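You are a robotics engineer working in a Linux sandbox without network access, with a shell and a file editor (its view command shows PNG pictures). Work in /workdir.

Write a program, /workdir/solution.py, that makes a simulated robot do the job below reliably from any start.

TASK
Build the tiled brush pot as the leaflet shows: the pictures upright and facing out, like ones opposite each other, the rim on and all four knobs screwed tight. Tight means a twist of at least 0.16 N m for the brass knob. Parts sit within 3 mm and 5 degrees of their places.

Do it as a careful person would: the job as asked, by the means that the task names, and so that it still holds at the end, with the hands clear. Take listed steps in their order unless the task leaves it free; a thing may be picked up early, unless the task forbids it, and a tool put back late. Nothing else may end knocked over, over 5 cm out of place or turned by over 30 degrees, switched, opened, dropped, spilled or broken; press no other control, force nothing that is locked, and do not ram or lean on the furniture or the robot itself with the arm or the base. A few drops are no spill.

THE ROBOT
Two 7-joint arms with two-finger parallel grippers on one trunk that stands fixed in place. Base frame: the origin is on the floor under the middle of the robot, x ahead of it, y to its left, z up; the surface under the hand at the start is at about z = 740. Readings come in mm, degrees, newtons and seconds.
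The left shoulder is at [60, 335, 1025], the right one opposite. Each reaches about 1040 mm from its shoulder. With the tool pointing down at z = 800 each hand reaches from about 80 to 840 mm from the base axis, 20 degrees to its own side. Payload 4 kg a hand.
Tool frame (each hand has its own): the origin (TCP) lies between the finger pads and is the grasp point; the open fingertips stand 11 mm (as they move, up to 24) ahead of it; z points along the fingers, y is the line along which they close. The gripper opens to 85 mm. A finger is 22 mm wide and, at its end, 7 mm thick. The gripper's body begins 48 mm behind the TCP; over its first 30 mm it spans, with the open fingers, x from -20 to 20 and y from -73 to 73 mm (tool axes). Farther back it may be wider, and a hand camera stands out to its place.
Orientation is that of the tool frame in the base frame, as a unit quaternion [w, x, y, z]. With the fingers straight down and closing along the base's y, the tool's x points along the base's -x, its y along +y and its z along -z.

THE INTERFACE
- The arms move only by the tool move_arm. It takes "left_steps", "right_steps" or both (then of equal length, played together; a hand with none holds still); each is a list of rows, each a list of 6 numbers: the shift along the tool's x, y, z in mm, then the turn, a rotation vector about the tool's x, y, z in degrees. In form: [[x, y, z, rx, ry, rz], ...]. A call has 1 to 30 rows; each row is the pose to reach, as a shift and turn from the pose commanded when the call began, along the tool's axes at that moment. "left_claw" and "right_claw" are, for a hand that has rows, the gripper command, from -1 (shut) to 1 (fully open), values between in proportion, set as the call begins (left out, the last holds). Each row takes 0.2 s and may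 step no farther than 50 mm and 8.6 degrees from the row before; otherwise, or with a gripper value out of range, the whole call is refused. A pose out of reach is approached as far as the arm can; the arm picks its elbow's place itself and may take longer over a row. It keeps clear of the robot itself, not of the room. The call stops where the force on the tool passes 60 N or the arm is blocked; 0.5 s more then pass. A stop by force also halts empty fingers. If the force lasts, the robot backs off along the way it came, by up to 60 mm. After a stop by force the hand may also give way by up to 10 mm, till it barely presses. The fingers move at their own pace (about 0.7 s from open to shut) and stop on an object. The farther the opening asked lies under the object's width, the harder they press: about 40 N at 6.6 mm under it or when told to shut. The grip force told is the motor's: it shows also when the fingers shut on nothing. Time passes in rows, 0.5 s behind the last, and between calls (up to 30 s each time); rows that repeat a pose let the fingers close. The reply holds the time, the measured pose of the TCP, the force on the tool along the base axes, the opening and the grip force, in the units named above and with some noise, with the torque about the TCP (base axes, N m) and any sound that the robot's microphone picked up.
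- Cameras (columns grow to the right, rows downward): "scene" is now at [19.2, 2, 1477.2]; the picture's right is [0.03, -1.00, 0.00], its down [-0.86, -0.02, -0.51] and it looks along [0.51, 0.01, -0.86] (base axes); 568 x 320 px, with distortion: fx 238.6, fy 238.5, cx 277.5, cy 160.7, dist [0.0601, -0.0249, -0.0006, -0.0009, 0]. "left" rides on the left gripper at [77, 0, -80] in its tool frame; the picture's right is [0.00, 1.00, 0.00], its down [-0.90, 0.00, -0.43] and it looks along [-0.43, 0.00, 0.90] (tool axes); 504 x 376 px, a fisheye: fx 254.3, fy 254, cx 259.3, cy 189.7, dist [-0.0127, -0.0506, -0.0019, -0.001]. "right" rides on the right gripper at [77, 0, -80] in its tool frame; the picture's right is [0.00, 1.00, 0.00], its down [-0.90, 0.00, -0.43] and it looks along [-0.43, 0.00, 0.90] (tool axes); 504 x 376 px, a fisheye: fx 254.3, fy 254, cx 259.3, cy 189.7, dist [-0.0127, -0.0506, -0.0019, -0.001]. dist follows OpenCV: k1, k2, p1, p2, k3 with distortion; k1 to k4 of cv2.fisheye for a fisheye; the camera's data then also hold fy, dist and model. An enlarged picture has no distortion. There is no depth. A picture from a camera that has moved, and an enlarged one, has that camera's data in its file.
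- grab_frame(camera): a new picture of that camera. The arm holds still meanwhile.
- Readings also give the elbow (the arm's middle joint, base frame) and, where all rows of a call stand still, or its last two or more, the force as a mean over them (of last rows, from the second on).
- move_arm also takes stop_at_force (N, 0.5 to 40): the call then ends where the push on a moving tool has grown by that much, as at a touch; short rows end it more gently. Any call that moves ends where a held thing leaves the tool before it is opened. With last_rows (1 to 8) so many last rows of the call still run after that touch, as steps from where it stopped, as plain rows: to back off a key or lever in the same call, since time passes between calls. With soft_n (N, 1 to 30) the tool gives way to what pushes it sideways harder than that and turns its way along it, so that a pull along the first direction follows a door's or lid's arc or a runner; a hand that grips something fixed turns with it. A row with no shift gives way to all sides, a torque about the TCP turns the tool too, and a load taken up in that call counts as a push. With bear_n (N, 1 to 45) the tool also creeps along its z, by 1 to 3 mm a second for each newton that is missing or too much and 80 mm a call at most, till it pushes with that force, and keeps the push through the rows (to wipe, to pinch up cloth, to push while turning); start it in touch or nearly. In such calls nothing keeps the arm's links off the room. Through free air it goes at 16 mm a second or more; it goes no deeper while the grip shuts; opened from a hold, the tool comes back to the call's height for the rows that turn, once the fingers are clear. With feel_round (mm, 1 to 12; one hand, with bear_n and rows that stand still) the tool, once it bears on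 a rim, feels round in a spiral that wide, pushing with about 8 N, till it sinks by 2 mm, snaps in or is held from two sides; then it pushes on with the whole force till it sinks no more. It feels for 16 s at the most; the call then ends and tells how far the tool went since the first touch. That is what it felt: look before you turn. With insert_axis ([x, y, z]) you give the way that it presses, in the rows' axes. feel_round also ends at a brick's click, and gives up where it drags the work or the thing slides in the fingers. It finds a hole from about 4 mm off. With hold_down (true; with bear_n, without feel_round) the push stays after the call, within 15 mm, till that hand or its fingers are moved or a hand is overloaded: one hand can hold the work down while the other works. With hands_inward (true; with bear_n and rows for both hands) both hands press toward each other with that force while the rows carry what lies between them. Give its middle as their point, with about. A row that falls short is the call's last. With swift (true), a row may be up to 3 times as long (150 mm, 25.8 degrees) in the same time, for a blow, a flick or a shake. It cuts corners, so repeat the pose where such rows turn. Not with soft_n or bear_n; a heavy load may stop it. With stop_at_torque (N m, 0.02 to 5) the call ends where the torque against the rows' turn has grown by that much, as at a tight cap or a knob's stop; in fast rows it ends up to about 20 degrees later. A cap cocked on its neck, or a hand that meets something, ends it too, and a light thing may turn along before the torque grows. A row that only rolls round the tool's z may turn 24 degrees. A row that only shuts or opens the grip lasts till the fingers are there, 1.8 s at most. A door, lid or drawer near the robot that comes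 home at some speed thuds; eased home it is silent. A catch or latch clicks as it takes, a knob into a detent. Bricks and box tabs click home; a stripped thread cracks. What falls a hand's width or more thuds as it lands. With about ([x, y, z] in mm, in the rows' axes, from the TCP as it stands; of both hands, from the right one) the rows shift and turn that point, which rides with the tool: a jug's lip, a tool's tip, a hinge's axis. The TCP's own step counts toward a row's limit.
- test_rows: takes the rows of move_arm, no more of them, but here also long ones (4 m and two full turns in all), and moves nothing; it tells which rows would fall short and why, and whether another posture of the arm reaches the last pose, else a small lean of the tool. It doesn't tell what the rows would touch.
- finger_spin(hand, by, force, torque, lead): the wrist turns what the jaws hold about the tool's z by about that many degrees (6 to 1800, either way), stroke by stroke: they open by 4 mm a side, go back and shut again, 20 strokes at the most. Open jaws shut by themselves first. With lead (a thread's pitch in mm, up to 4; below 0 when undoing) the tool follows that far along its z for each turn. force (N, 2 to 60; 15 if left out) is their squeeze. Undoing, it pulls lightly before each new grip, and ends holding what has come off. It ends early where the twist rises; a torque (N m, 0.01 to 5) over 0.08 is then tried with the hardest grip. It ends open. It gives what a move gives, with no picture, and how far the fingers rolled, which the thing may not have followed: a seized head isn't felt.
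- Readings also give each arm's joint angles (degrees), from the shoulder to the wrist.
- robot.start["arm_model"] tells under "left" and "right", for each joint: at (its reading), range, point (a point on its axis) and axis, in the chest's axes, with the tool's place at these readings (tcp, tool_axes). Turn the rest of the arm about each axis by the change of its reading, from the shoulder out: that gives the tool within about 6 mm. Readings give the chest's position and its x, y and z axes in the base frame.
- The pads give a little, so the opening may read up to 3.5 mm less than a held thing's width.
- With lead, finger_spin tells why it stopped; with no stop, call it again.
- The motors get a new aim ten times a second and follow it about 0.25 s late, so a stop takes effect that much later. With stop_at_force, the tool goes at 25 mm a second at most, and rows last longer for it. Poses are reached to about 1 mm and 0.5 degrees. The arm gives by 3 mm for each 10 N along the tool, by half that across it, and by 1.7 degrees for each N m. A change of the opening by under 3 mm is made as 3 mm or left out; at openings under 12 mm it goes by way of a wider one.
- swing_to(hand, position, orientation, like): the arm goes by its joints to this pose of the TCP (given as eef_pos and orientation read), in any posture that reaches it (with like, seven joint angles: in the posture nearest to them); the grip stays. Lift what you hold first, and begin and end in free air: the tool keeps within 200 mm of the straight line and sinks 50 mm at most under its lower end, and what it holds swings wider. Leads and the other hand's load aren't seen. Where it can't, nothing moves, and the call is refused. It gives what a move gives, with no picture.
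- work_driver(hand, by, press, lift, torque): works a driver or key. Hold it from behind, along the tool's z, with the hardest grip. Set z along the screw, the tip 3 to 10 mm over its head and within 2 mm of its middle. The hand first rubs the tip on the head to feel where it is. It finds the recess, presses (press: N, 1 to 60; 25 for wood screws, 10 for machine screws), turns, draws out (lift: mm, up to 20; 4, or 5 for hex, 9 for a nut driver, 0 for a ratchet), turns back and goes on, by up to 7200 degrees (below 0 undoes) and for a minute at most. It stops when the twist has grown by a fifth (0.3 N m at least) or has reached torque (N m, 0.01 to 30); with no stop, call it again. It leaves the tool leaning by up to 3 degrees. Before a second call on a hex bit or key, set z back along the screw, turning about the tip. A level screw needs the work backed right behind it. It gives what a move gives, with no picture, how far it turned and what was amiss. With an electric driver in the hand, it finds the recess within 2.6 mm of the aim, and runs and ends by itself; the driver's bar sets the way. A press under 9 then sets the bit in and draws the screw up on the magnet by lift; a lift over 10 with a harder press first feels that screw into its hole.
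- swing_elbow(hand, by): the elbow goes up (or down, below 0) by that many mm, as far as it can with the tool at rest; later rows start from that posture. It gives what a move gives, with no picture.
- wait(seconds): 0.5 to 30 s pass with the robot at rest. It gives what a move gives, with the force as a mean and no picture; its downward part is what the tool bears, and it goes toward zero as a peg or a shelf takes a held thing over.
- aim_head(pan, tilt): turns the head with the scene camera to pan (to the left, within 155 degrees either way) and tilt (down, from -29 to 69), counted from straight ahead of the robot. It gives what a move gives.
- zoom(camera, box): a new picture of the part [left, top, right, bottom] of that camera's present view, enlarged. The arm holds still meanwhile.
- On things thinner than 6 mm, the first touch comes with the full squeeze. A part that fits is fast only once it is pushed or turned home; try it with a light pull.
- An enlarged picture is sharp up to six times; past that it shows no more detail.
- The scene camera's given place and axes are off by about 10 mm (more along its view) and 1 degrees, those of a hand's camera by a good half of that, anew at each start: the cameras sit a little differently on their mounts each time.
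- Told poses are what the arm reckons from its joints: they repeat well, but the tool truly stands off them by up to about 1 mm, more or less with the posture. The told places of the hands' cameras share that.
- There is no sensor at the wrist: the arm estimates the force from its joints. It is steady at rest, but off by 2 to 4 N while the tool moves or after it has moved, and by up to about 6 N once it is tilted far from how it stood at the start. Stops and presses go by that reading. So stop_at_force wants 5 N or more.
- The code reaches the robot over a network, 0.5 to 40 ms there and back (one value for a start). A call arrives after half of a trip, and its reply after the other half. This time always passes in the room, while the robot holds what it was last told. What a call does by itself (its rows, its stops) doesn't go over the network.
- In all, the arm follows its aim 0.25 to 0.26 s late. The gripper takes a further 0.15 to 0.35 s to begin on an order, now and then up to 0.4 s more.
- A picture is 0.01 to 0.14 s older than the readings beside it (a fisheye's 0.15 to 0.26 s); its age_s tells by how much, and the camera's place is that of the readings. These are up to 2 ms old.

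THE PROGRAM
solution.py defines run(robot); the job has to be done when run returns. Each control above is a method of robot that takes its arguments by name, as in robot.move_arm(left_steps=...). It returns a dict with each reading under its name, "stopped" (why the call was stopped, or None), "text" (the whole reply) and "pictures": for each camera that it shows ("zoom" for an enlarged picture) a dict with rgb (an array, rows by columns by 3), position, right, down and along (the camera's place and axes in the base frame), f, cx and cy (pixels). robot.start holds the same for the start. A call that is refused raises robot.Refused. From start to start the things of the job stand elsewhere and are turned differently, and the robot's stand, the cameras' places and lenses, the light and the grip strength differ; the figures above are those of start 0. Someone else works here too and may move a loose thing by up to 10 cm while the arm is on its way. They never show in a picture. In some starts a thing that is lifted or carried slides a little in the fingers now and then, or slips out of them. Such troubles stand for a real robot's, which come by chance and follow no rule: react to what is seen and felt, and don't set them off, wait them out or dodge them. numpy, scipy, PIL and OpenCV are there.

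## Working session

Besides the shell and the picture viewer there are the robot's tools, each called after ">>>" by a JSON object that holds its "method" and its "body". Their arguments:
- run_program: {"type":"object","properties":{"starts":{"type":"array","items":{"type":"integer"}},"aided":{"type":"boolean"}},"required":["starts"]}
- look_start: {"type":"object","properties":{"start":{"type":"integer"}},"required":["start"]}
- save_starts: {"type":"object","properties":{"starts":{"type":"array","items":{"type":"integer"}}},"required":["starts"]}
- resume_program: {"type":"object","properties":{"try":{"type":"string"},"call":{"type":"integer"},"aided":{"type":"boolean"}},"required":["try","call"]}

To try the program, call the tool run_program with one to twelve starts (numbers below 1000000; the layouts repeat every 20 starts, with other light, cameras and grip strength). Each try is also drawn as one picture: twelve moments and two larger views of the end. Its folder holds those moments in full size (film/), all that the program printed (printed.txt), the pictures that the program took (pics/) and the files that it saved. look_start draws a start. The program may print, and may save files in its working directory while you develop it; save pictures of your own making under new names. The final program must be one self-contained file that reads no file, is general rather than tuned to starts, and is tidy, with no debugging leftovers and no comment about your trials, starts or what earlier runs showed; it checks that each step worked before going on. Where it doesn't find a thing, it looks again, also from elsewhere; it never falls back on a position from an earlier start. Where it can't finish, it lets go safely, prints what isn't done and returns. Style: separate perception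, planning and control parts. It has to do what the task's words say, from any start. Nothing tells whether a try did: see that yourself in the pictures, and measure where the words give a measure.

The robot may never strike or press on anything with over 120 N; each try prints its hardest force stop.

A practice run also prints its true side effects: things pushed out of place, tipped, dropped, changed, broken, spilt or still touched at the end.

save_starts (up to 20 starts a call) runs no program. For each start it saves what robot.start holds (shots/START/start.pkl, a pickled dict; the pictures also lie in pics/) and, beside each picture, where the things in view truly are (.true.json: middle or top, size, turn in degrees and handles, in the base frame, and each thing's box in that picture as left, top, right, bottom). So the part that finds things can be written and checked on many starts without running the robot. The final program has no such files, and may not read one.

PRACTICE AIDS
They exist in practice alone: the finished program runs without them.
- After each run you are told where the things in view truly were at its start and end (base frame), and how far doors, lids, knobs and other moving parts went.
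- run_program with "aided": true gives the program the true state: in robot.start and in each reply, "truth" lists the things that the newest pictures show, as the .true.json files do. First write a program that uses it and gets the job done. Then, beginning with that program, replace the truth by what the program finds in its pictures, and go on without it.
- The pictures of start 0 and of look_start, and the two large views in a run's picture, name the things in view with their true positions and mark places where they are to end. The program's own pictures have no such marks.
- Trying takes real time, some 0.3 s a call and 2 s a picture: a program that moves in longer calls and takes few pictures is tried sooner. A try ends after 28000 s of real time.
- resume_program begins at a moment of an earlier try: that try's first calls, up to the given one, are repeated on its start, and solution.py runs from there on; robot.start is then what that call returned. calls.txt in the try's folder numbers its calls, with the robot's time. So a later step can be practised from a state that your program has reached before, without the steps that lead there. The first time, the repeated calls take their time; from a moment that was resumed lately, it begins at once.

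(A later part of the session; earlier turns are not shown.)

```bash
cd /workdir; cat src/survey.py src/planning.py
```

```text
# ======================================================================================
# Perception, 2: finding things on the table
# ======================================================================================

CELL = 2.0
MAP_X, MAP_Y = np.meshgrid(np.arange(200, 940, CELL), np.arange(-700, 700, CELL), indexing='ij')

# A footprint: its half sizes, those of its window, and the turn after which it looks the same
FOOTPRINTS = {
    'base': ((64, 64), None, 90), 'rim': ((60, 60), (35, 35), 90), 'knob': ((7, 7), None, 1),
    'stand': ((35, 125), None, 180), 'rack': ((47.5, 125), None, 180),
}


class TableMap:
    """The table from above. Only what several views agree on is kept, so tall things do not smear."""

    def __init__(self, views, others=()):
        cells = np.dstack([MAP_X, MAP_Y, np.full(MAP_X.shape, TABLE_Z + 8)])
        warmth, light = zip(*(self.layers(view, cells, others) for view in views))
        self.warmth = self.agreed(warmth)
        self.wood = np.clip((self.warmth - 0.15) / 0.2, 0, 1)
        self.paper = np.clip((self.agreed(light) - 0.1) / 0.2, 0, 1)

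    @staticmethod
    def layers(view, cells, others):
        """How much redder and how much lighter than the bare table each cell looks."""
        coarse = cells[::5, ::5]
        shown = view.shows(coarse.reshape(-1, 3), others).reshape(coarse.shape[:2])
        shown = ndimage.binary_erosion(shown, border_value=1).repeat(5, 0).repeat(5, 1)
        colour = np.log(view.sample(cells) + 4)
        warmth, light = colour[..., 0] - colour[..., 2], colour.mean(2)
        middle = shown & (MAP_X > 340) & (MAP_X < 700) & (np.abs(MAP_Y) < 480)
        if not middle.any():
            return np.full(shown.shape, np.inf), np.full(shown.shape, np.inf)
        warmth -= np.percentile(warmth[middle], 35)
        light -= np.median(light[middle & (np.abs(warmth) < 0.08)])
        return np.where(shown, warmth, np.inf), np.where(shown, light, np.inf)

    @staticmethod
    def agreed(layers):
        """The lower quartile over the views that show a cell."""
        rank = np.isfinite(layers).sum(0) // 4
        values = np.take_along_axis(np.sort(layers, axis=0), rank[None], axis=0)[0]
        return np.where(np.isfinite(values), values, 0).astype(np.float32)

    @staticmethod
    def best_place(layer, pattern, size, yaws):
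        """Where a pattern, a function that says what is inside and outside it, fits the layer best."""
        steps = np.arange(-size, size + 1, CELL)
        x, y = np.meshgrid(steps, steps, indexing='ij')
        best = (-np.inf, None)
        for yaw in yaws:
            cos, sin = np.cos(np.radians(yaw)), np.sin(np.radians(yaw))
            inside, outside = pattern(cos * x + sin * y, cos * y - sin * x)
            kernel = (inside / inside.sum() - outside / outside.sum()).astype(np.float32)
            scores = cv2.filter2D(layer, -1, kernel, borderType=cv2.BORDER_CONSTANT)
            cell = np.unravel_index(np.argmax(scores), scores.shape)
            if scores[cell] > best[0]:
                best = (scores[cell], upright(MAP_X[cell], MAP_Y[cell], TABLE_Z, yaw))
        return best

    def take(self, kind):
        """The best wood-coloured footprint of this kind, if there is one; it is then rubbed out."""
        (half_x, half_y), window, period = FOOTPRINTS[kind]
        gap = 9 if kind == 'knob' else 2

        def pattern(x, y):
            beyond = np.maximum(np.abs(x) - half_x, np.abs(y) - half_y)
            hollow = (np.abs(x) < window[0]) & (np.abs(y) < window[1]) if window else np.zeros(x.shape, bool)
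            return (beyond < 0) & ~hollow, ((beyond > gap) & (beyond < gap + 10)) | hollow

        size = 2 * round(np.hypot(half_x + gap + 10, half_y + gap + 10) / 2)
        score, place = self.best_place(self.wood, pattern, size, np.arange(0, period, 3))
        return self.rub_out(Part(kind, place), 5) if score > 0.55 else None

    def take_knobs(self, count):
        knobs = []
        for _ in range(count + 4):
            knob = self.take('knob')
            if knob is None or len(knobs) == count:
                break
            if self.warmth[np.hypot(MAP_X - knob.pose[0, 3], MAP_Y - knob.pose[1, 3]) < 8].mean() > 0.5:
                knobs.append(knob)
        return knobs

    def take_leaflet(self):
        """The tent card, by the long bright foot that it turns to the robot."""
        def pattern(x, y):
            span = np.abs(y) < 210
            beside = (np.abs(y) > 214) & (np.abs(y) < 240) & (x > 0) & (x < 30)
            return span & (x > 0) & (x < 30), (span & (x < -4) & (x > -24)) | beside

        score, place = self.best_place(np.maximum(self.paper, self.wood), pattern, 244, np.arange(-30, 31, 2))
        return self.rub_out(Part('leaflet', place), 8) if score > 0.5 else None

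    def without(self, parts):
        for part in parts:
            self.rub_out(part, 5)
        return self

    def rub_out(self, part, margin):
        low, high = part.shape.boxes[:, 0].min(0) - margin, part.shape.boxes[:, 1].max(0) + margin
        cells = transform(inverse(part.pose), np.dstack([MAP_X, MAP_Y, np.full(MAP_X.shape, TABLE_Z + 8)]))
        covered = np.all((cells > low) & (cells < high), axis=2)
        self.wood[covered] = self.paper[covered] = 0
        return part


def picture_on(tile, views, others):
    """Which picture the views show on the tile's -y face: a red fish, a blue flower or none."""
    x, z = np.meshgrid(np.linspace(-26, 26, 27), np.linspace(48, 84, 19))
    points = transform(tile.pose, np.dstack([x, np.full(x.shape, -3.6), z]))
    colours = []
    for view in views:
        if unit(view.eye - tile.middle) @ tile.pose[:3, 1] < -0.12:
            colours.append(view.sample(points).reshape(-1, 3)[view.shows(points.reshape(-1, 3), others)])
    if sum(map(len, colours)) < 200:
        return None
    colours = np.log(np.concatenate(colours) + 4)
    red, green, blue = (colours - np.median(colours - colours.mean(1, keepdims=True), axis=0)).T
    fish, flower = np.mean(red - green > 0.22), np.mean(blue - red > 0.22)
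    if max(fish, flower) < 0.08:
        return None
    return 'fish' if fish > flower else 'flower'


def turned_to_grooves(post, views, others):
    """The post's pose, turned by quarters so that its grooves lie where the views show notches in its top."""
    sides = [post.pose @ upright(0, 0, 0, yaw) for yaw in range(0, 360, 90)]
    notched = np.array([support([Part('post', side, SHAPES['notch'])], views, others) for side in sides])
    return sides[np.argmax(notched + np.roll(notched, -1))]


def locate(part, view, others):
    """The pose of a loose part near where it is expected, or None."""
    slack = ON_TABLE if part.kind in ('rim', 'knob') else IN_HOLDER
    seen = match([part], [view], slack, others)
    part = part.at(seen.motion @ part.pose)
    turns = {'post': lambda: [turned_to_grooves(part, [view], others)],
             'knob': lambda: [part.pose @ upright(0, 0, 0, yaw) for yaw in (0, -10, 10)]}.get(part.kind, lambda: [part.pose])
    seen, start = max(((match([part.at(start)], [view], (1, 1, *slack[2:]), others), start) for start in turns()),
                      key=lambda pair: pair[0].support)
    return seen.motion @ start if seen.found else None


def identify(expected, view, others):
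    """The post or tile that stands at a place in a holder, or None; a tile counts only if its picture shows."""
    found = locate(expected, view, others)
    if found is None:
        return None
    if expected.kind == 'post':
        return expected.at(found)
    for tile in (expected.at(found), expected.at(found @ upright(0, 0, 0, 180))):
        tile.picture = picture_on(tile, [view], others)
        if tile.picture:
            return tile
    return None


# ======================================================================================
# Planning: reach, routes, viewpoints and grasps
# ======================================================================================

SIDES = {'left': 1.0, 'right': -1.0}
WRIST_BACK = 309.5  # from the TCP back to the wrist
UPPER_ARM, FOREARM = 420.8, 314.3
FULL_STRETCH = 726.0  # from shoulder to wrist, a little short of the straight arm
NEAREST_WRIST = 215.0
FULL_BEND = 112.0
CRUISE_Z = 1085.0  # the hand is over everything on the table here
STROKE = 270.0  # of the wrist, in screwing


@dataclass
class Handling:
    """How a kind of part is gripped and put in; heights in millimetres."""
    width: float
    opening: float
    look_from: float  # over the grasp
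    lift: float  # that frees it from its holder
    entry: float  # over its seat, where it first meets the pot
    hover: float  # over its seat, where it is well above the rods


HANDLING = {
    'post': Handling(24.0, 46, 52, 35, ROD_TIP - SOCKET_FLOOR, ROD_TIP - SOCKET_FLOOR + 11),
    'tile': Handling(7.0, 30, 54, 40, SOCKET_FLOOR + POST_HEIGHT - PLATE_TOP, ROD_TIP - PLATE_TOP + 11),
    'rim': Handling(25.0, 48, 70, 25, ROD_TIP - RIM_SEAT, ROD_TIP - RIM_SEAT + 15),
    'knob': Handling(21.2, 38, 55, 20, KNOB_SINK, KNOB_SINK + 22),
}


def shoulder(hand):
    return np.array([60.0, SIDES[hand] * 335.0, 1025.0])


def wrist_offset(hand, tool):
    return tool[:3, 3] - WRIST_BACK * tool[:3, 2] - shoulder(hand)


def winding(hand, tool):
    """How far the last joint is turned from its one end, near 0, towards its other, near 340."""
    return (SIDES[hand] * (tool_yaw(tool) - bearing(wrist_offset(hand, tool))) + 10) % 360 - 10


def wound_yaw(hand, tool, wound):
    """The tool's yaw, counted on through full turns, at about that winding."""
    rough = bearing(wrist_offset(hand, tool)) + SIDES[hand] * wound
    return rough + wrap(tool_yaw(tool) - rough)


def wrist_bend(hand, tool):
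    """The angle between the forearm and the tool, with the elbow up."""
    offset = wrist_offset(hand, tool)
    stretch, level = np.linalg.norm(offset), np.linalg.norm(offset[:2])
    droop = np.arccos(np.clip((FOREARM ** 2 + stretch ** 2 - UPPER_ARM ** 2) / (2 * FOREARM * stretch), -1, 1))
    slope = np.arctan2(offset[2], level) - droop
    return np.degrees(np.arccos(np.clip(np.r_[np.cos(slope) * offset[:2] / level, np.sin(slope)] @ tool[:3, 2], -1, 1)))


def strain(hand, tool):
    """How awkward a pose is for an arm: 0 is easy, infinite is out of reach."""
    offset = wrist_offset(hand, tool)
    stretch, level = np.linalg.norm(offset), np.linalg.norm(offset[:2])
    wound = winding(hand, tool)
    if stretch > FULL_STRETCH or level < NEAREST_WRIST or not 10 < wound < 335:
        return np.inf
    bend = wrist_bend(hand, tool)
    if bend > FULL_BEND:
        return np.inf
    excess = [(stretch - 670) / 25, (300 - level) / 50, (abs(wound - 175) - 120) / 25, (bend - 100) / 10, (25 - bend) / 15]
    return float(np.sum(np.maximum(excess, 0) ** 2))


def within_reach(hand, tool, stretch=FULL_STRETCH):
    """The pose, tipped outwards and shifted level towards or away from the shoulder as far as is needed."""
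    excess = wrist_bend(hand, tool) - FULL_BEND - 1
    if excess > 0:
        tool = pose(tool[:3, 3], turn(excess * unit(np.cross(wrist_offset(hand, tool), UP))) @ tool[:3, :3])
    offset = wrist_offset(hand, tool)
    level = np.linalg.norm(offset[:2])
    wanted = np.clip(level, NEAREST_WRIST, np.sqrt(stretch ** 2 - offset[2] ** 2))
    return shifted(tool, np.r_[offset[:2] * (wanted / level - 1), 0])


def line(start, start_yaw, goal, goal_yaw, spacing=4.0):
    """Closely spaced poses after the start, up to the goal."""
    leans = [turn_vector(turn([0, 0, -yaw]) @ tool[:3, :3] @ POINT_DOWN)
             for tool, yaw in ((start, start_yaw), (goal, goal_yaw))]
    shift, swing = goal[:3, 3] - start[:3, 3], goal_yaw - start_yaw
    count = int(max(1, np.ceil(np.linalg.norm(shift) / spacing), np.ceil(np.hypot(swing, np.linalg.norm(leans[1] - leans[0])))))
    return [pose(start[:3, 3] + share * shift,
                 turn([0, 0, start_yaw + share * swing]) @ turn(leans[0] + share * (leans[1] - leans[0])) @ POINT_DOWN)
            for share in np.arange(1, count + 1) / count]


def rows_along(path, step, swing):
    """Poses on a closely spaced path that lie a step or a swing apart, with shorter steps at both ends."""
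    moves = [inverse(one) @ other for one, other in zip(path, path[1:])]
    lengths = np.cumsum([0] + [max(np.linalg.norm(move[:3, 3]) / step, np.linalg.norm(turn_vector(move)) / swing)
                               for move in moves])
    count = int(np.ceil(lengths[-1])) if lengths[-1] > 1 else 0
    return [path[i] for i in np.searchsorted(lengths, (np.arange(count) + 0.5) * lengths[-1] / max(count, 1))] + path[-1:]


def room(tool, body, solids):
    """The gap between the things on the table and points that ride with the tool."""
    return solids.clearance(transform(tool, body))


def route(hand, start, start_yaw, goal, body, solids):
    """Stretches of poses that take the tool up as far as is needed, across, and down to the goal."""
    goal_yaw = wound_yaw(hand, goal, winding(hand, goal))
    ends = [(transform(tool, body[::20])[:, :2], room(tool, body, solids)) for tool in (start, goal)]

    def is_clear(tool, margin):
        places = transform(tool, body[::20])[:, :2]
        needed = min(margin, *(gap - 1 + 0.2 * np.abs(places - end).max() for end, gap in ends))
        return room(tool, body, solids) >= needed and transform(tool, body)[:, 2].min() > TABLE_Z

    for margin, height in itertools.product((20, 8), max(start[2, 3], goal[2, 3]) + np.arange(0, 300, 15)):
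        stops = [(start, start_yaw), (goal, goal_yaw)]
        stops[1:1] = [(at_height(tool, height), yaw) for tool, yaw in stops if height - tool[2, 3] > 10]
        stretches = [[within_reach(hand, tool, FULL_STRETCH + 3) for tool in line(*one, *other)]
                     for one, other in zip(stops, stops[1:])]
        if all(is_clear(tool, margin) for stretch in stretches for tool in stretch[::3]):
            return stretches
    return None


def cheapest(options, further_cost):
    """The best of (cost, option) pairs, working out the further cost only where it may matter."""
    best_cost, best = np.inf, None
    for cost, option in sorted(options, key=lambda pair: pair[0]):
        if cost >= best_cost:
            break
        cost += further_cost(option)
        if cost < best_cost:
            best_cost, best = cost, option
    return best_cost, best


def rest_pose(hand):
    return tool_pose((330, SIDES[hand] * 520, CRUISE_Z), SIDES[hand] * 70)


def survey_poses(hand):
    """High poses from which a hand's camera covers its half of the table."""
    places = [np.array([x, SIDES[hand] * y, CRUISE_Z]) for x, y in ((450, 380), (620, 330), (600, 60), (440, 60))]
    return [tool_pose(place, bearing(place - shoulder(hand)) + SIDES[hand] * 20) for place in places]


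def circling_poses(hand, base):
    """Poses from which the camera sees the pot's base from all round."""
    above = transform(base.pose, UP * 205)
    poses = []
    for wound, lean, ahead in ((20, 0, -15), (100, 0, 25), (180, 20, 25), (260, 0, -5), (325, -10, 25)):
        tool = tool_pose(above, bearing(above - shoulder(hand)) + SIDES[hand] * wound, lean)
        poses.append(within_reach(hand, at_height(tool @ pose((ahead, 0, 0)), above[2]), 712))
    return poses


def glancing_poses(tool, hand):
    """Poses a little higher and round about, from which a hand that carries something sees what is near."""
    middle = at_height(tool, max(tool[2, 3] + 30, 1000))[:3, 3]
    return [within_reach(hand, tool_pose(middle + turn([0, 0, yaw]) @ (40, 0, 0), yaw), 712)
            for yaw in bearing(middle - shoulder(hand)) + SIDES[hand] * np.array([50, 130, 210, 290])]


def viewpoint(arms, eye, targets):
    """The arm and the pose that best show the targets from about the eye."""
    options = []
    for arm, yaw, lean in itertools.product(arms, range(0, 360, 15), (0, 15, -15)):
        tool = tool_pose((0, 0, 0), yaw, lean)
        wanted = shifted(tool, eye - (tool @ arm.lens.mount)[:3, 3])
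        tool = within_reach(arm.hand, wanted, 700)
        options.append((strain(arm.hand, tool) + abs(lean) / 30 + flat_distance(tool, wanted) / 30, (arm, tool)))

    def unseen(option):
        arm, tool = option
        return 20 * np.mean(~arm.lens.sees(tool, targets, arm.occluders(tool)))

    return cheapest(options, unseen)[1]


def sighting_pose(arm, hover, base):
    """A pose near the hover from which the nearest rods' tips show past the gripper and its load."""
    tips = transform(base.pose, [(x, y, ROD_TIP) for x, y in CORNERS])
    needed = 1 + 2 * (np.linalg.norm((tips - arm.carried(hover)[0].middle)[:, :2], axis=1) < 55)
    back = -unit(hover[:3, 0] * (1, 1, 0))
    options = [within_reach(arm.hand, shifted(hover, back * distance), 722) for distance in (0, 20, 40, 60)]
    return max(options, key=lambda tool: needed @ arm.lens.sees(tool, tips, arm.occluders(tool)))


def grasps(part):
    """(Cost, tool pose in the part's frame) for the ways to grip an upright part."""
    tip = fingertip_reach(HANDLING[part.kind].width)
    result = []
    for lean in (0, 15, 30, -15):
        low_corner = pose((5 * np.sign(lean), 0, -tip))
        height = 1.5 + 6 * abs(np.sin(np.radians(lean)))
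        if part.kind == 'post':
            tools = [tool_pose((0, 0, POST_HEIGHT - 11), yaw, lean) for yaw in range(0, 360, 90)]
        elif part.kind == 'tile':
            tools = [tool_pose((0, 0, TILE_HEIGHT - 7), yaw, lean) for yaw in (0, 180)]
        elif part.kind == 'rim':
            tools = [upright(0, 0, 0, side) @ tool_pose((0, 47.5, height), yaw, lean) @ low_corner
                     for side in range(0, 360, 90) for yaw in (0, 180)]
        else:
            tools = [tool_pose((0, 0, height), yaw, lean) @ low_corner for yaw in range(0, 360, 30)]
        result += [(abs(lean) / 10 + (lean < 0), tool) for tool in tools]
    return result


def seats(kind, place):
    """The poses, in the frame of the pot's base, in which a part fills one of the four places."""
    quarter = upright(0, 0, 0, 90 * place)
    if kind == 'post':
        return [quarter @ upright(-PITCH, -PITCH, SOCKET_FLOOR)]
    if kind == 'tile':
        return [quarter @ upright(0, -PITCH, PLATE_TOP)]
    if kind == 'rim':
        return [upright(0, 0, RIM_SEAT, yaw) for yaw in range(0, 360, 90)]
    return [quarter @ upright(-PITCH, -PITCH, ROD_TIP - KNOB_SINK, yaw) for yaw in range(0, 360, 30)]


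@dataclass
class Transfer:
    hand: str
    part: Part
    grasp: np.ndarray
    place: int
    seat: np.ndarray


def crowding(tool, kind, height, solids):
    """How tight it is for the open gripper at a pose and on its way down there."""
    body = gripper_shape(HANDLING[kind].opening).skin
    gap = min(room(raised(tool, up), body, solids) for up in np.linspace(0, height, 4))
    return np.inf if gap < 4 else (max(0, 20 - gap) / 7) ** 2


def plan_transfer(parts, place, base, others, busy_hand):
    """The easiest way to bring one of the parts to a place in the pot, and its cost."""
    kind = parts[0].kind
    handling = HANDLING[kind]
    options = []
    for part, hand in itertools.product(parts, SIDES):
        for cost, grasp in grasps(part):
            pick = part.pose @ grasp
            cost += (hand != busy_hand) + strain(hand, raised(pick, handling.look_from)) + 0.2 * strain(hand, pick)
            for seat in seats(kind, place) if np.isfinite(cost) else ():
                put = base.pose @ seat @ grasp
                swing = abs(winding(hand, put) - winding(hand, pick)) / 300
                options.append((cost + swing + strain(hand, raised(put, handling.hover)) + 0.2 * strain(hand, put),
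                                Transfer(hand, part, grasp, place, seat)))
    solids = {part: Solids([other for other in others if other is not part]) for part in parts}
    at_pick = {}

    def further_cost(transfer):
        part, grasp = transfer.part, transfer.grasp
        key = (part, grasp.tobytes())
        if key not in at_pick:
            at_pick[key] = crowding(part.pose @ grasp, kind, handling.look_from, solids[part])
        if np.isinf(at_pick[key]):
            return np.inf
        return at_pick[key] + 0.3 * crowding(base.pose @ transfer.seat @ grasp, kind, handling.hover, solids[part])

    return cheapest(options, further_cost)


def plan_seat(arm, places, base):
    """The easiest place and seat for a part that is in the hand already."""
    kind = arm.load.kind
    return min(((place, seat) for place in places for seat in seats(kind, place)), key=lambda option: strain(
        arm.hand, raised(base.pose @ option[1] @ inverse(arm.load.pose), HANDLING[kind].hover)))


def centred_in_fingers(held, grasp):
    """A part's pose in the tool frame once the fingers have drawn it to their middle."""
    return shifted(held, (0, -(held @ grasp)[1, 3], 0))


def screwing_poses(hand, knob):
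    """The tool's poses at the start and end of a long tightening stroke on a knob that sits on a rod."""
    tool = knob.pose @ tool_pose((0, 0, 2.5 + fingertip_reach(HANDLING['knob'].width)), 0)
    middle = bearing(wrist_offset(hand, tool)) + SIDES[hand] * 172
    middle += wrap(yaw_of(knob.pose) - middle - STROKE / 2, 30)
    return [tool_pose(tool[:3, 3], middle + side * STROKE / 2) for side in (1, -1)]


def plan_screwing(arms, knob, busy_hand):
    """The arm that best reaches a knob on the pot, and its stroke."""
    strokes = [(arm, screwing_poses(arm.hand, knob)) for arm in arms]
    return min(strokes, key=lambda option: (option[0].hand != busy_hand)
               + strain(option[0].hand, raised(option[1][0], HANDLING['knob'].look_from)))
```

```bash
cd /workdir; cat src/control.py src/job.py
```

```text
# ======================================================================================
# Control: moving one arm, gripping and taking pictures
# ======================================================================================

ROWS_PER_CALL = 28
ROW_SWING = 7.4
ROW_ROLL = 12.0


class Mishap(Exception):
    """A step did not go as planned; the table has to be looked at anew."""


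class Link:
    """The robot and its newest readings."""

    def __init__(self, robot):
        self.robot = robot
        self.readings = robot.start

    def call(self, name, **arguments):
        try:
            reply = getattr(self.robot, name)(**arguments)
        except self.robot.Refused as refusal:
            raise Mishap(f'{name} was refused: {refusal}') from refusal
        if 'left_eef_pos' in reply:
            self.readings = reply
        return reply


class Arm:
    def __init__(self, link, hand):
        self.link, self.hand = link, hand
        self.lens = Lens(link.readings['pictures'][hand], self.pose)
        self.load = None  # the held part, posed in the tool frame

    def reading(self, name):
        return self.link.readings[f'{self.hand}_{name}']

    @property
    def pose(self):
        w, x, y, z = self.reading('orientation')
        return pose(self.reading('eef_pos'), Rotation.from_quat([x, y, z, w]).as_matrix())

    @property
    def yaw(self):
        return wound_yaw(self.hand, self.pose, 180 - self.reading('joint angles')[6])

    @property
    def opening(self):
        return self.reading('grip_width')

    def gripper(self, tool=None):
        return Part('gripper', self.pose if tool is None else tool, gripper_shape(round(self.opening)))

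    def carried(self, tool=None):
        """The held part in the base frame, as a list of one or none."""
        return [self.load.at((self.pose if tool is None else tool) @ self.load.pose)] if self.load else []

    def occluders(self, tool=None):
        return [self.gripper(tool), *self.carried(tool)]

    @property
    def body(self):
        """Points on the gripper and its load, in the tool frame."""
        return np.concatenate([transform(part.pose, part.shape.skin) for part in self.occluders(np.eye(4))])

    def send(self, poses, **options):
        """One call through the poses; tells why it was stopped, if it was."""
        steps = [inverse(self.pose) @ tool for tool in poses]
        rows = [[float(value) for value in np.r_[step[:3, 3], turn_vector(step)]] for step in steps]
        stopped = self.link.call('move_arm', **{f'{self.hand}_steps': rows}, **options)['stopped']
        if self.load and self.opening < HANDLING[self.load.kind].width - 4.5:
            kind, self.load = self.load.kind, None
            raise Mishap(f'the {kind} slipped out of the fingers')
        return stopped

    def follow(self, path, step, still=0, **options):
        """Go along closely spaced poses, in as many calls as that takes."""
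        rows = rows_along([self.pose, *path], step, ROW_SWING)
        size = int(np.ceil(len(rows) / np.ceil(len(rows) / ROWS_PER_CALL)))
        for first in range(0, len(rows), size):
            pause = rows[-1:] * still if first + size >= len(rows) else []
            stopped = self.send(rows[first:first + size] + pause, **options)
            if stopped:
                return stopped
        return None

    def glide(self, goal, step=20.0, still=0, **options):
        """A straight move."""
        path = line(self.pose, self.yaw, goal, self.yaw + wrap(tool_yaw(goal) - self.yaw), step / 4)
        return self.follow(path, step, still, **options)

    def feel_to(self, goal, force, step):
        """A slow straight move that ends at a touch; tells whether there was one.

        The force reading drifts as the arm moves, so a touch counts only if the tool then gets no farther.
        """
        for _ in range(6):
            before = self.pose
            if not self.glide(goal, step, stop_at_force=force):
                return False
            if self.miss(before)[0] < 1.5:
                break
            step = 2.0 if self.reading('force')[2] > force / 2 else step
            if self.reading('force')[2] > 2 * force:
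                break
        return True

    def miss(self, goal):
        off = inverse(goal) @ self.pose
        return float(np.linalg.norm(off[:3, 3])), float(np.linalg.norm(turn_vector(off)))

    def travel(self, goal, solids, still=2):
        """A move through free air, over whatever is in the way."""
        stretches = route(self.hand, self.pose, self.yaw, goal, self.body, solids)
        if stretches is None:
            raise Mishap(f'there is no clear way for the {self.hand} arm')
        for stretch in stretches:
            sinks = self.pose[2, 3] - stretch[-1][2, 3] > 2 * flat_distance(self.pose, stretch[-1])
            stopped = self.follow(stretch, 25.0 if sinks else 42.0, still if stretch is stretches[-1] else 0)
            distance, angle = self.miss(stretch[-1])
            if stopped or distance > 8 or angle > 4:
                raise Mishap(f'the {self.hand} arm did not arrive: {stopped or "out of reach"}')

    def home_in(self, goal, point):
        """Come down on a pose till a point that rides with the tool is right over its place."""
        for _ in range(4):
            self.glide(goal, step=10.0)
            if np.linalg.norm((transform(self.pose, point) - transform(goal, point))[:2]) < 0.5:
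                return

    def set_opening(self, width):
        if abs(width - self.opening) > 3:
            self.send([self.pose], **{f'{self.hand}_claw': float(np.clip(width / 42.5 - 1, -1, 1))})

    def release(self, width):
        self.load = None
        self.set_opening(width)

    def roll(self, goal, degrees, **options):
        """Turn about the tool's own axis, by about that much, while drifting to the goal."""
        path = line(self.pose, self.yaw, goal, self.yaw + degrees + wrap(tool_yaw(goal) - self.yaw - degrees))
        return self.send(rows_along([self.pose, *path], 10.0, ROW_ROLL), **options)

    def spin(self, degrees, torque):
        """Let the wrist tighten what is between the fingers; tells whether it reached the torque."""
        reply = self.link.call('finger_spin', hand=self.hand, by=degrees, torque=torque, lead=1.0)
        return 'torque' in (reply['stopped'] or '')

    @property
    def is_contorted(self):
        joints = self.reading('joint angles')
        return abs(joints[0]) > 105 or abs(joints[2]) > 125 or abs(joints[4]) > 120 or joints[5] < 0

    def swing(self, goal):
        """Go by the joints to a pose in free air, arriving with the elbow up."""
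        x, y, z, w = Rotation.from_matrix(goal[:3, :3]).as_quat()
        like = [-bearing(wrist_offset(self.hand, goal)), 20, 0, 90, 0, 70, 180 - winding(self.hand, goal)]
        self.link.call('swing_to', hand=self.hand, position=goal[:3, 3].tolist(),
                       orientation=[float(value) for value in (w, x, y, z)], like=[float(value) for value in like])

    def snap(self, box, occluders):
        return self.lens.view(self.link.call('zoom', camera=self.hand, box=box)['pictures']['zoom'], occluders)

    def picture_of(self, parts, margin, occluders):
        points = np.concatenate([transform(part.pose, part.shape.points) for part in parts])
        seen = self.lens.sees(self.pose, points, occluders)
        return self.snap(self.lens.box_around(self.pose, points[seen] if seen.any() else points, margin), occluders)

    def look_at(self, parts, margin):
        """An enlarged picture of what the gripper and its load leave in sight of the parts."""
        return self.picture_of(parts, margin, self.occluders())

    def check_load(self):
        """See how the held part lies in the fingers now."""
        view = self.picture_of(self.carried(), 10, [self.gripper()])
        seen = match_near_first(self.carried(), [view], (IN_FINGERS, SLIPPED), frame=self.pose)
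        if seen.found:
            self.load = self.load.at(inverse(self.pose) @ seen.motion @ self.pose @ self.load.pose)
        return seen.found


# ======================================================================================
# The job, 1: keeping track of the table
# ======================================================================================

KIT = {'post': 4, 'tile': 4, 'rim': 1, 'knob': 4}
SURVEY_BOX = [110, 0, 410, 270]


class Bench:
    """The two arms and what they have seen of the table."""

    def __init__(self, robot):
        link = Link(robot)
        self.arms = {hand: Arm(link, hand) for hand in SIDES}
        self.calibrated = set()
        self.active = None
        self.base = None
        self.mounted = {}  # by kind and place; posed in the frame of the pot's base
        self.fixtures, self.loose = [], []

    @property
    def pot(self):
        if self.base is None:
            return []
        return [self.base, *(part.at(self.base.pose @ part.pose) for part in self.mounted.values())]

    def surroundings(self, without=None):
        return [part for part in self.fixtures + self.loose if part is not without]

    def things(self, without=None):
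        return self.surroundings(without) + self.pot

    def missing(self, kind):
        """How many parts of a kind are neither in the pot, nor in a hand, nor seen on the table."""
        known = [*self.mounted.values(), *self.loose, *(arm.load for arm in self.arms.values() if arm.load)]
        return KIT[kind] - sum(part.kind == kind for part in known)

    def go(self, arm, goal, still=2):
        """Move one arm through free air, with the other one out of the way."""
        for other in self.arms.values():
            if other is not arm or other.is_contorted:
                self.park(other)
        self.active = arm.hand
        arm.travel(goal, Solids(self.things()), still)

    def park(self, arm):
        goal = rest_pose(arm.hand)
        if arm.is_contorted:
            arm.glide(within_reach(arm.hand, at_height(arm.pose, CRUISE_Z + 60 * bool(arm.load))))
            arm.swing(at_height(goal, arm.pose[2, 3]))
        if arm.miss(goal)[0] > 10:
            arm.travel(goal, Solids(self.things()), still=0)

    def take_stock(self):
        """Look over the whole table and find everything anew."""
        views = {hand: self.survey(self.arms[hand], survey_poses(hand))
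                 for hand in sorted(SIDES, key=lambda hand: hand != self.active)}
        every_view = sum(views.values(), [])
        self.find_layout(every_view)
        for hand in reversed(views):
            if hand not in self.calibrated:
                self.calibrate(self.arms[hand], views[hand])
        for part in self.surroundings():
            if part.kind != 'leaflet':
                part.pose = match([part], every_view, ON_TABLE).motion @ part.pose
        for holder, kind in (('rack', 'tile'), ('stand', 'post')):
            for fixture in self.fixtures:
                if fixture.kind == holder and self.missing(kind):
                    self.inspect(fixture, kind)
        for knob in TableMap(every_view, self.things()).without(self.things()).take_knobs(self.missing('knob')):
            self.loose.append(knob.at(match([knob], every_view, ON_TABLE).motion @ knob.pose))

    def survey(self, arm, tools):
        views = []
        for tool in tools:
            self.go(arm, tool)
            views.append(arm.snap(SURVEY_BOX, arm.occluders()))
        return views

    def find_layout(self, views):
        """The pot and the other large things."""
        self.find_pot(views)
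        table = TableMap(views).without([self.base])
        self.fixtures, self.loose = list(filter(None, [table.take('stand'), table.take('rack')])), []
        if self.missing('rim'):
            self.loose += filter(None, [table.take('rim')])
        self.fixtures += filter(None, [table.take_leaflet()])

    def find_pot(self, views):
        if self.mounted and self.follow_pot(views):
            return
        base = TableMap(views).take('base')
        if base is None:
            raise Mishap('the base of the pot is not to be seen')
        quarters = round((yaw_of(self.base.pose) - yaw_of(base.pose)) / 90) if self.base else 0
        self.base = base.at(base.pose @ upright(0, 0, 0, 90 * quarters))
        if self.calibrated:
            self.follow_pot(views)

    def follow_pot(self, views):
        """Bring the pot's place up to date; tells whether the views show it near where it was."""
        whole = match(self.pot, views, ON_TABLE, self.surroundings())
        if whole.found:
            self.base.pose = whole.motion @ self.base.pose
            alone = match([self.base], views, UNMOVED, self.things()[:-len(self.pot)] + self.pot[1:])
            if alone.found:
                self.base.pose = alone.motion @ self.base.pose
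        return whole.found

    def calibrate(self, arm, earlier_views):
        """Learn how the hand's camera sits on its mount, by viewing the base from all round."""
        views, poses = [], []
        for tool in circling_poses(arm.hand, self.base):
            self.go(arm, tool)
            view = arm.look_at([self.base], 12)
            seen = match([self.base], [view], ANY_WAY, self.surroundings())
            if seen.found:
                views.append(view)
                poses.append(seen.motion @ self.base.pose)
        if len(views) < 4:
            raise Mishap('the base of the pot is not where it was')
        error, base_pose, misfit = camera_error(views, poses)
        if misfit > 1.5:
            raise Mishap('the views of the base do not agree')
        arm.lens.error, self.base.pose = error, base_pose
        self.calibrated.add(arm.hand)
        for view in earlier_views:
            view.camera = view.camera @ error

    def inspect(self, holder, kind):
        """Find out what stands in a holder, looking from its near end and, if need be, from its far end."""
        open_places = [Part(kind, holder.pose @ upright(0, y, HOLDER_TOP)) for y in HOLDER_PLACES]
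        row = list(open_places)
        for eye in sorted(transform(holder.pose, [(0, -150, 330), (0, 150, 330)]), key=lambda eye: eye[0]):
            arm, tool = viewpoint(self.arms.values(), eye, np.concatenate([part.corners for part in open_places]))
            self.go(arm, tool)
            for expected in list(open_places):
                others = [holder, *(part for part in row if part is not expected)]
                part = identify(expected, arm.look_at([expected], 8), others)
                if part:
                    self.loose.append(part)
                    open_places.remove(expected)
                if not self.missing(kind):
                    return


# ======================================================================================
# The job, 2: building the pot
# ======================================================================================

TOUCH = 6.0
SEATED = {'post': 2.2, 'tile': 4.0, 'rim': 2.5, 'knob': 2.2}  # how near its seat a part has to come to rest
NUDGES = [(0, 0, 0), (1.2, 0, 0), (-1.2, 0, 0), (0, 1.2, 1), (0, -1.2, -1)]  # along the tool's x and y, and in yaw
FREE_TURNING = 6 * STROKE  # a knob runs down at least this far before it meets the rim
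TIGHT = 0.24  # N m


class Builder:
    def __init__(self, robot):
        self.bench = Bench(robot)
        self.turned = [0.0] * 4
        self.tight = set()

    def steps_left(self):
        """What the leaflet still asks for, in its order: each entry is a kind, a picture and the places open to it."""
        mounted = self.bench.mounted

        def free(kind, places):
            return [place for place in places if (kind, place) not in mounted]

        fish_sides = {place % 2 for (_, place), part in mounted.items() if part.picture == 'fish'} or {0, 1}
        steps = [('post', None, free('post', range(4))),
                 ('tile', 'fish', free('tile', [place for place in range(4) if place % 2 in fish_sides])),
                 ('tile', 'flower', free('tile', [place for place in range(4) if place % 2 not in fish_sides])),
                 ('rim', None, free('rim', [0])),
                 ('twist', None, [place for place in range(4) if ('knob', place) in mounted and place not in self.tight]),
                 ('knob', None, free('knob', range(4)))]
        return [step for step in steps if step[2]]

    def do_step(self, kind, picture, places):
        bench = self.bench
        if kind == 'twist':
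            self.screw(places[0])
            return
        parts = [part for part in bench.loose if (part.kind, part.picture) == (kind, picture)]
        if not parts:
            raise Mishap(f'no {picture or kind} part is to be seen')
        plans = [plan_transfer(parts, place, bench.base, bench.things(), bench.active) for place in places]
        plans = [plan for plan in plans if plan[1]]
        if not plans:
            raise Mishap(f'no {kind} can be brought to the pot')
        transfer = max(plans, key=lambda plan: plan[0])[1]
        if self.pick(transfer):
            self.mount(bench.arms[transfer.hand], transfer.place, transfer.seat)

    def pick(self, transfer):
        """Take a part; tells False if a close look shows it so different that the plan must be made anew."""
        bench, arm, part = self.bench, self.bench.arms[transfer.hand], transfer.part
        handling = HANDLING[part.kind]
        arm.set_opening(handling.opening)
        bench.go(arm, raised(part.pose @ transfer.grasp, handling.look_from))
        seen = locate(part, arm.look_at([part], 12), bench.things(without=part))
        if seen is None:
            raise Mishap(f'the {part.kind} is not where it was')
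        turned, part.pose = abs(yaw_of(inverse(part.pose) @ seen)) > 20, seen
        goal = part.pose @ transfer.grasp
        if turned or np.isinf(strain(arm.hand, goal)):
            return False
        arm.glide(raised(goal, handling.look_from - 15))
        if arm.feel_to(goal, 8.0, 5.0) and arm.miss(goal)[0] > 3:
            arm.glide(raised(goal, handling.look_from))
            raise Mishap(f'the fingers met something on the way to the {part.kind}')
        arm.set_opening(0)
        if abs(arm.opening - handling.width) > 2:
            arm.set_opening(handling.opening)
            arm.glide(raised(goal, handling.look_from))
            raise Mishap(f'the fingers did not shut on the {part.kind}')
        bench.loose.remove(part)
        arm.load = part.at(centred_in_fingers(inverse(arm.pose) @ part.pose, transfer.grasp))
        arm.glide(raised(arm.pose, handling.lift), step=12.0)
        return True

    def sight(self, arm, seat):
        """Go near the seat and look at the pot and at the held part."""
        bench, handling = self.bench, HANDLING[arm.load.kind]
        for _ in range(2):
            hover = raised(bench.base.pose @ seat @ inverse(arm.load.pose), handling.hover)
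            bench.go(arm, sighting_pose(arm, hover, bench.base))
            if bench.follow_pot([arm.look_at(bench.pot, 10)]):
                arm.check_load()
                return
            bench.find_pot(bench.survey(arm, glancing_poses(arm.pose, arm.hand)))
        raise Mishap('the pot is not to be made out')

    def mount(self, arm, place, seat):
        """Put the held part in its seat, let go and see that it is there."""
        bench, part = self.bench, arm.load
        handling = HANDLING[part.kind]
        for nudges in (NUDGES[:1], NUDGES):
            self.sight(arm, seat)
            hover = raised(bench.base.pose @ seat @ inverse(arm.load.pose), handling.hover)
            arm.glide(hover)
            if self.lower(arm, bench.base.pose @ seat, nudges):
                break
            arm.glide(hover, step=12.0)
        else:
            raise Mishap(f'the {part.kind} does not go into its seat')
        arm.release(handling.opening)
        bench.mounted[part.kind, place] = part.at(seat)
        if part.kind != 'knob':
            arm.glide(raised(arm.pose, handling.look_from), still=2)
            placed = bench.pot[-1]
            seen = match([placed], [arm.look_at([placed], 10)], IN_HOLDER, bench.things()[:-1])
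            if not seen.found:
                raise Mishap(f'the {part.kind} is not to be seen in its seat')

    @staticmethod
    def lower(arm, seat, nudges):
        """Lower the held part into a seat, trying a little aside where it catches; tells whether it got home."""
        kind = arm.load.kind
        height = HANDLING[kind].entry + 3
        for x, y, yaw in nudges:
            aside = turn([0, 0, tool_yaw(arm.pose)]) @ (-x, y, 0)
            goal = shifted(seat, aside) @ upright(0, 0, 0, yaw * (kind != 'knob')) @ inverse(arm.load.pose)
            arm.home_in(raised(goal, height), arm.load.pose[:3, 3])
            for level, step in ((height - 10, 2.0), (10, 5.0), (-5, 2.0)):
                if -5 <= level < arm.pose[2, 3] - goal[2, 3] - 1 and arm.feel_to(raised(goal, level), TOUCH, step):
                    break
            if arm.carried()[0].pose[2, 3] - seat[2, 3] > SEATED[kind]:
                arm.check_load()
            gap = arm.carried()[0].pose[2, 3] - seat[2, 3]
            if gap < SEATED[kind]:
                return True
            height = gap + 4
            arm.glide(raised(arm.pose, 5))
        return False

    def look_at_knob(self, arm, place):
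        """The knob on a rod as it stands now, or None."""
        bench = self.bench
        if not bench.follow_pot([arm.look_at(bench.pot, 10)]):
            raise Mishap('the pot is not where it was')
        knob = bench.mounted['knob', place]
        knob = knob.at(bench.base.pose @ knob.pose)
        seen = locate(knob, arm.look_at([knob], 10), ())
        return None if seen is None else knob.at(knob.pose @ upright(0, 0, 0, yaw_of(inverse(knob.pose) @ seen)))

    def screw(self, place):
        """Run a knob down its rod and tighten it."""
        bench, handling = self.bench, HANDLING['knob']
        knob = bench.mounted['knob', place]
        arm, (start, _) = plan_screwing(bench.arms.values(), knob.at(bench.base.pose @ knob.pose), bench.active)
        arm.set_opening(handling.opening)
        bench.go(arm, raised(start, handling.look_from))
        placed = self.look_at_knob(arm, place)
        if placed is None:
            del bench.mounted['knob', place]
            raise Mishap('the knob is not on its rod')
        start, end = screwing_poses(arm.hand, placed)
        arm.glide(raised(start, 15))
        arm.home_in(start, np.zeros(3))
        self.run_down(arm, place, start, end)
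        for _ in range(6):
            if arm.spin(120, TIGHT):
                break
        else:
            raise Mishap('the knob does not come tight')
        arm.set_opening(handling.opening)
        arm.glide(raised(arm.pose, handling.look_from), still=2)
        knob.pose = at_height(knob.pose, RIM_SEAT + RIM_HEIGHT)
        self.look_at_knob(arm, place)
        self.tight.add(place)

    def run_down(self, arm, place, start, end):
        """Long strokes of the wrist, for as long as the knob is sure to turn freely."""
        before = self.turned[place]
        while self.turned[place] < FREE_TURNING - 60:
            arm.set_opening(0)
            goal, left = raised(end, (before - self.turned[place] - STROKE) / 360), STROKE
            while left > 20:
                yaw = arm.yaw
                arm.roll(goal, -left, stop_at_torque=0.3)
                left -= yaw - arm.yaw
                self.turned[place] += yaw - arm.yaw
                if yaw - arm.yaw < 15:
                    return
            arm.set_opening(HANDLING['knob'].opening - 6)
            if self.turned[place] < FREE_TURNING - 60:
                arm.roll(raised(start, (before - self.turned[place]) / 360), STROKE - left)
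            else:
                arm.roll(arm.pose @ upright(0, 0, 0, -180), 180)


def run(robot):
    builder = Builder(robot)
    for _ in range(3):
        try:
            builder.bench.take_stock()
            while builder.steps_left():
                builder.do_step(*builder.steps_left()[0])
            break
        except Mishap as mishap:
            print(f'Looking again: {mishap}.')
            if any(arm.load for arm in builder.bench.arms.values()):
                return
    for arm in builder.bench.arms.values():
        builder.bench.park(arm)
```

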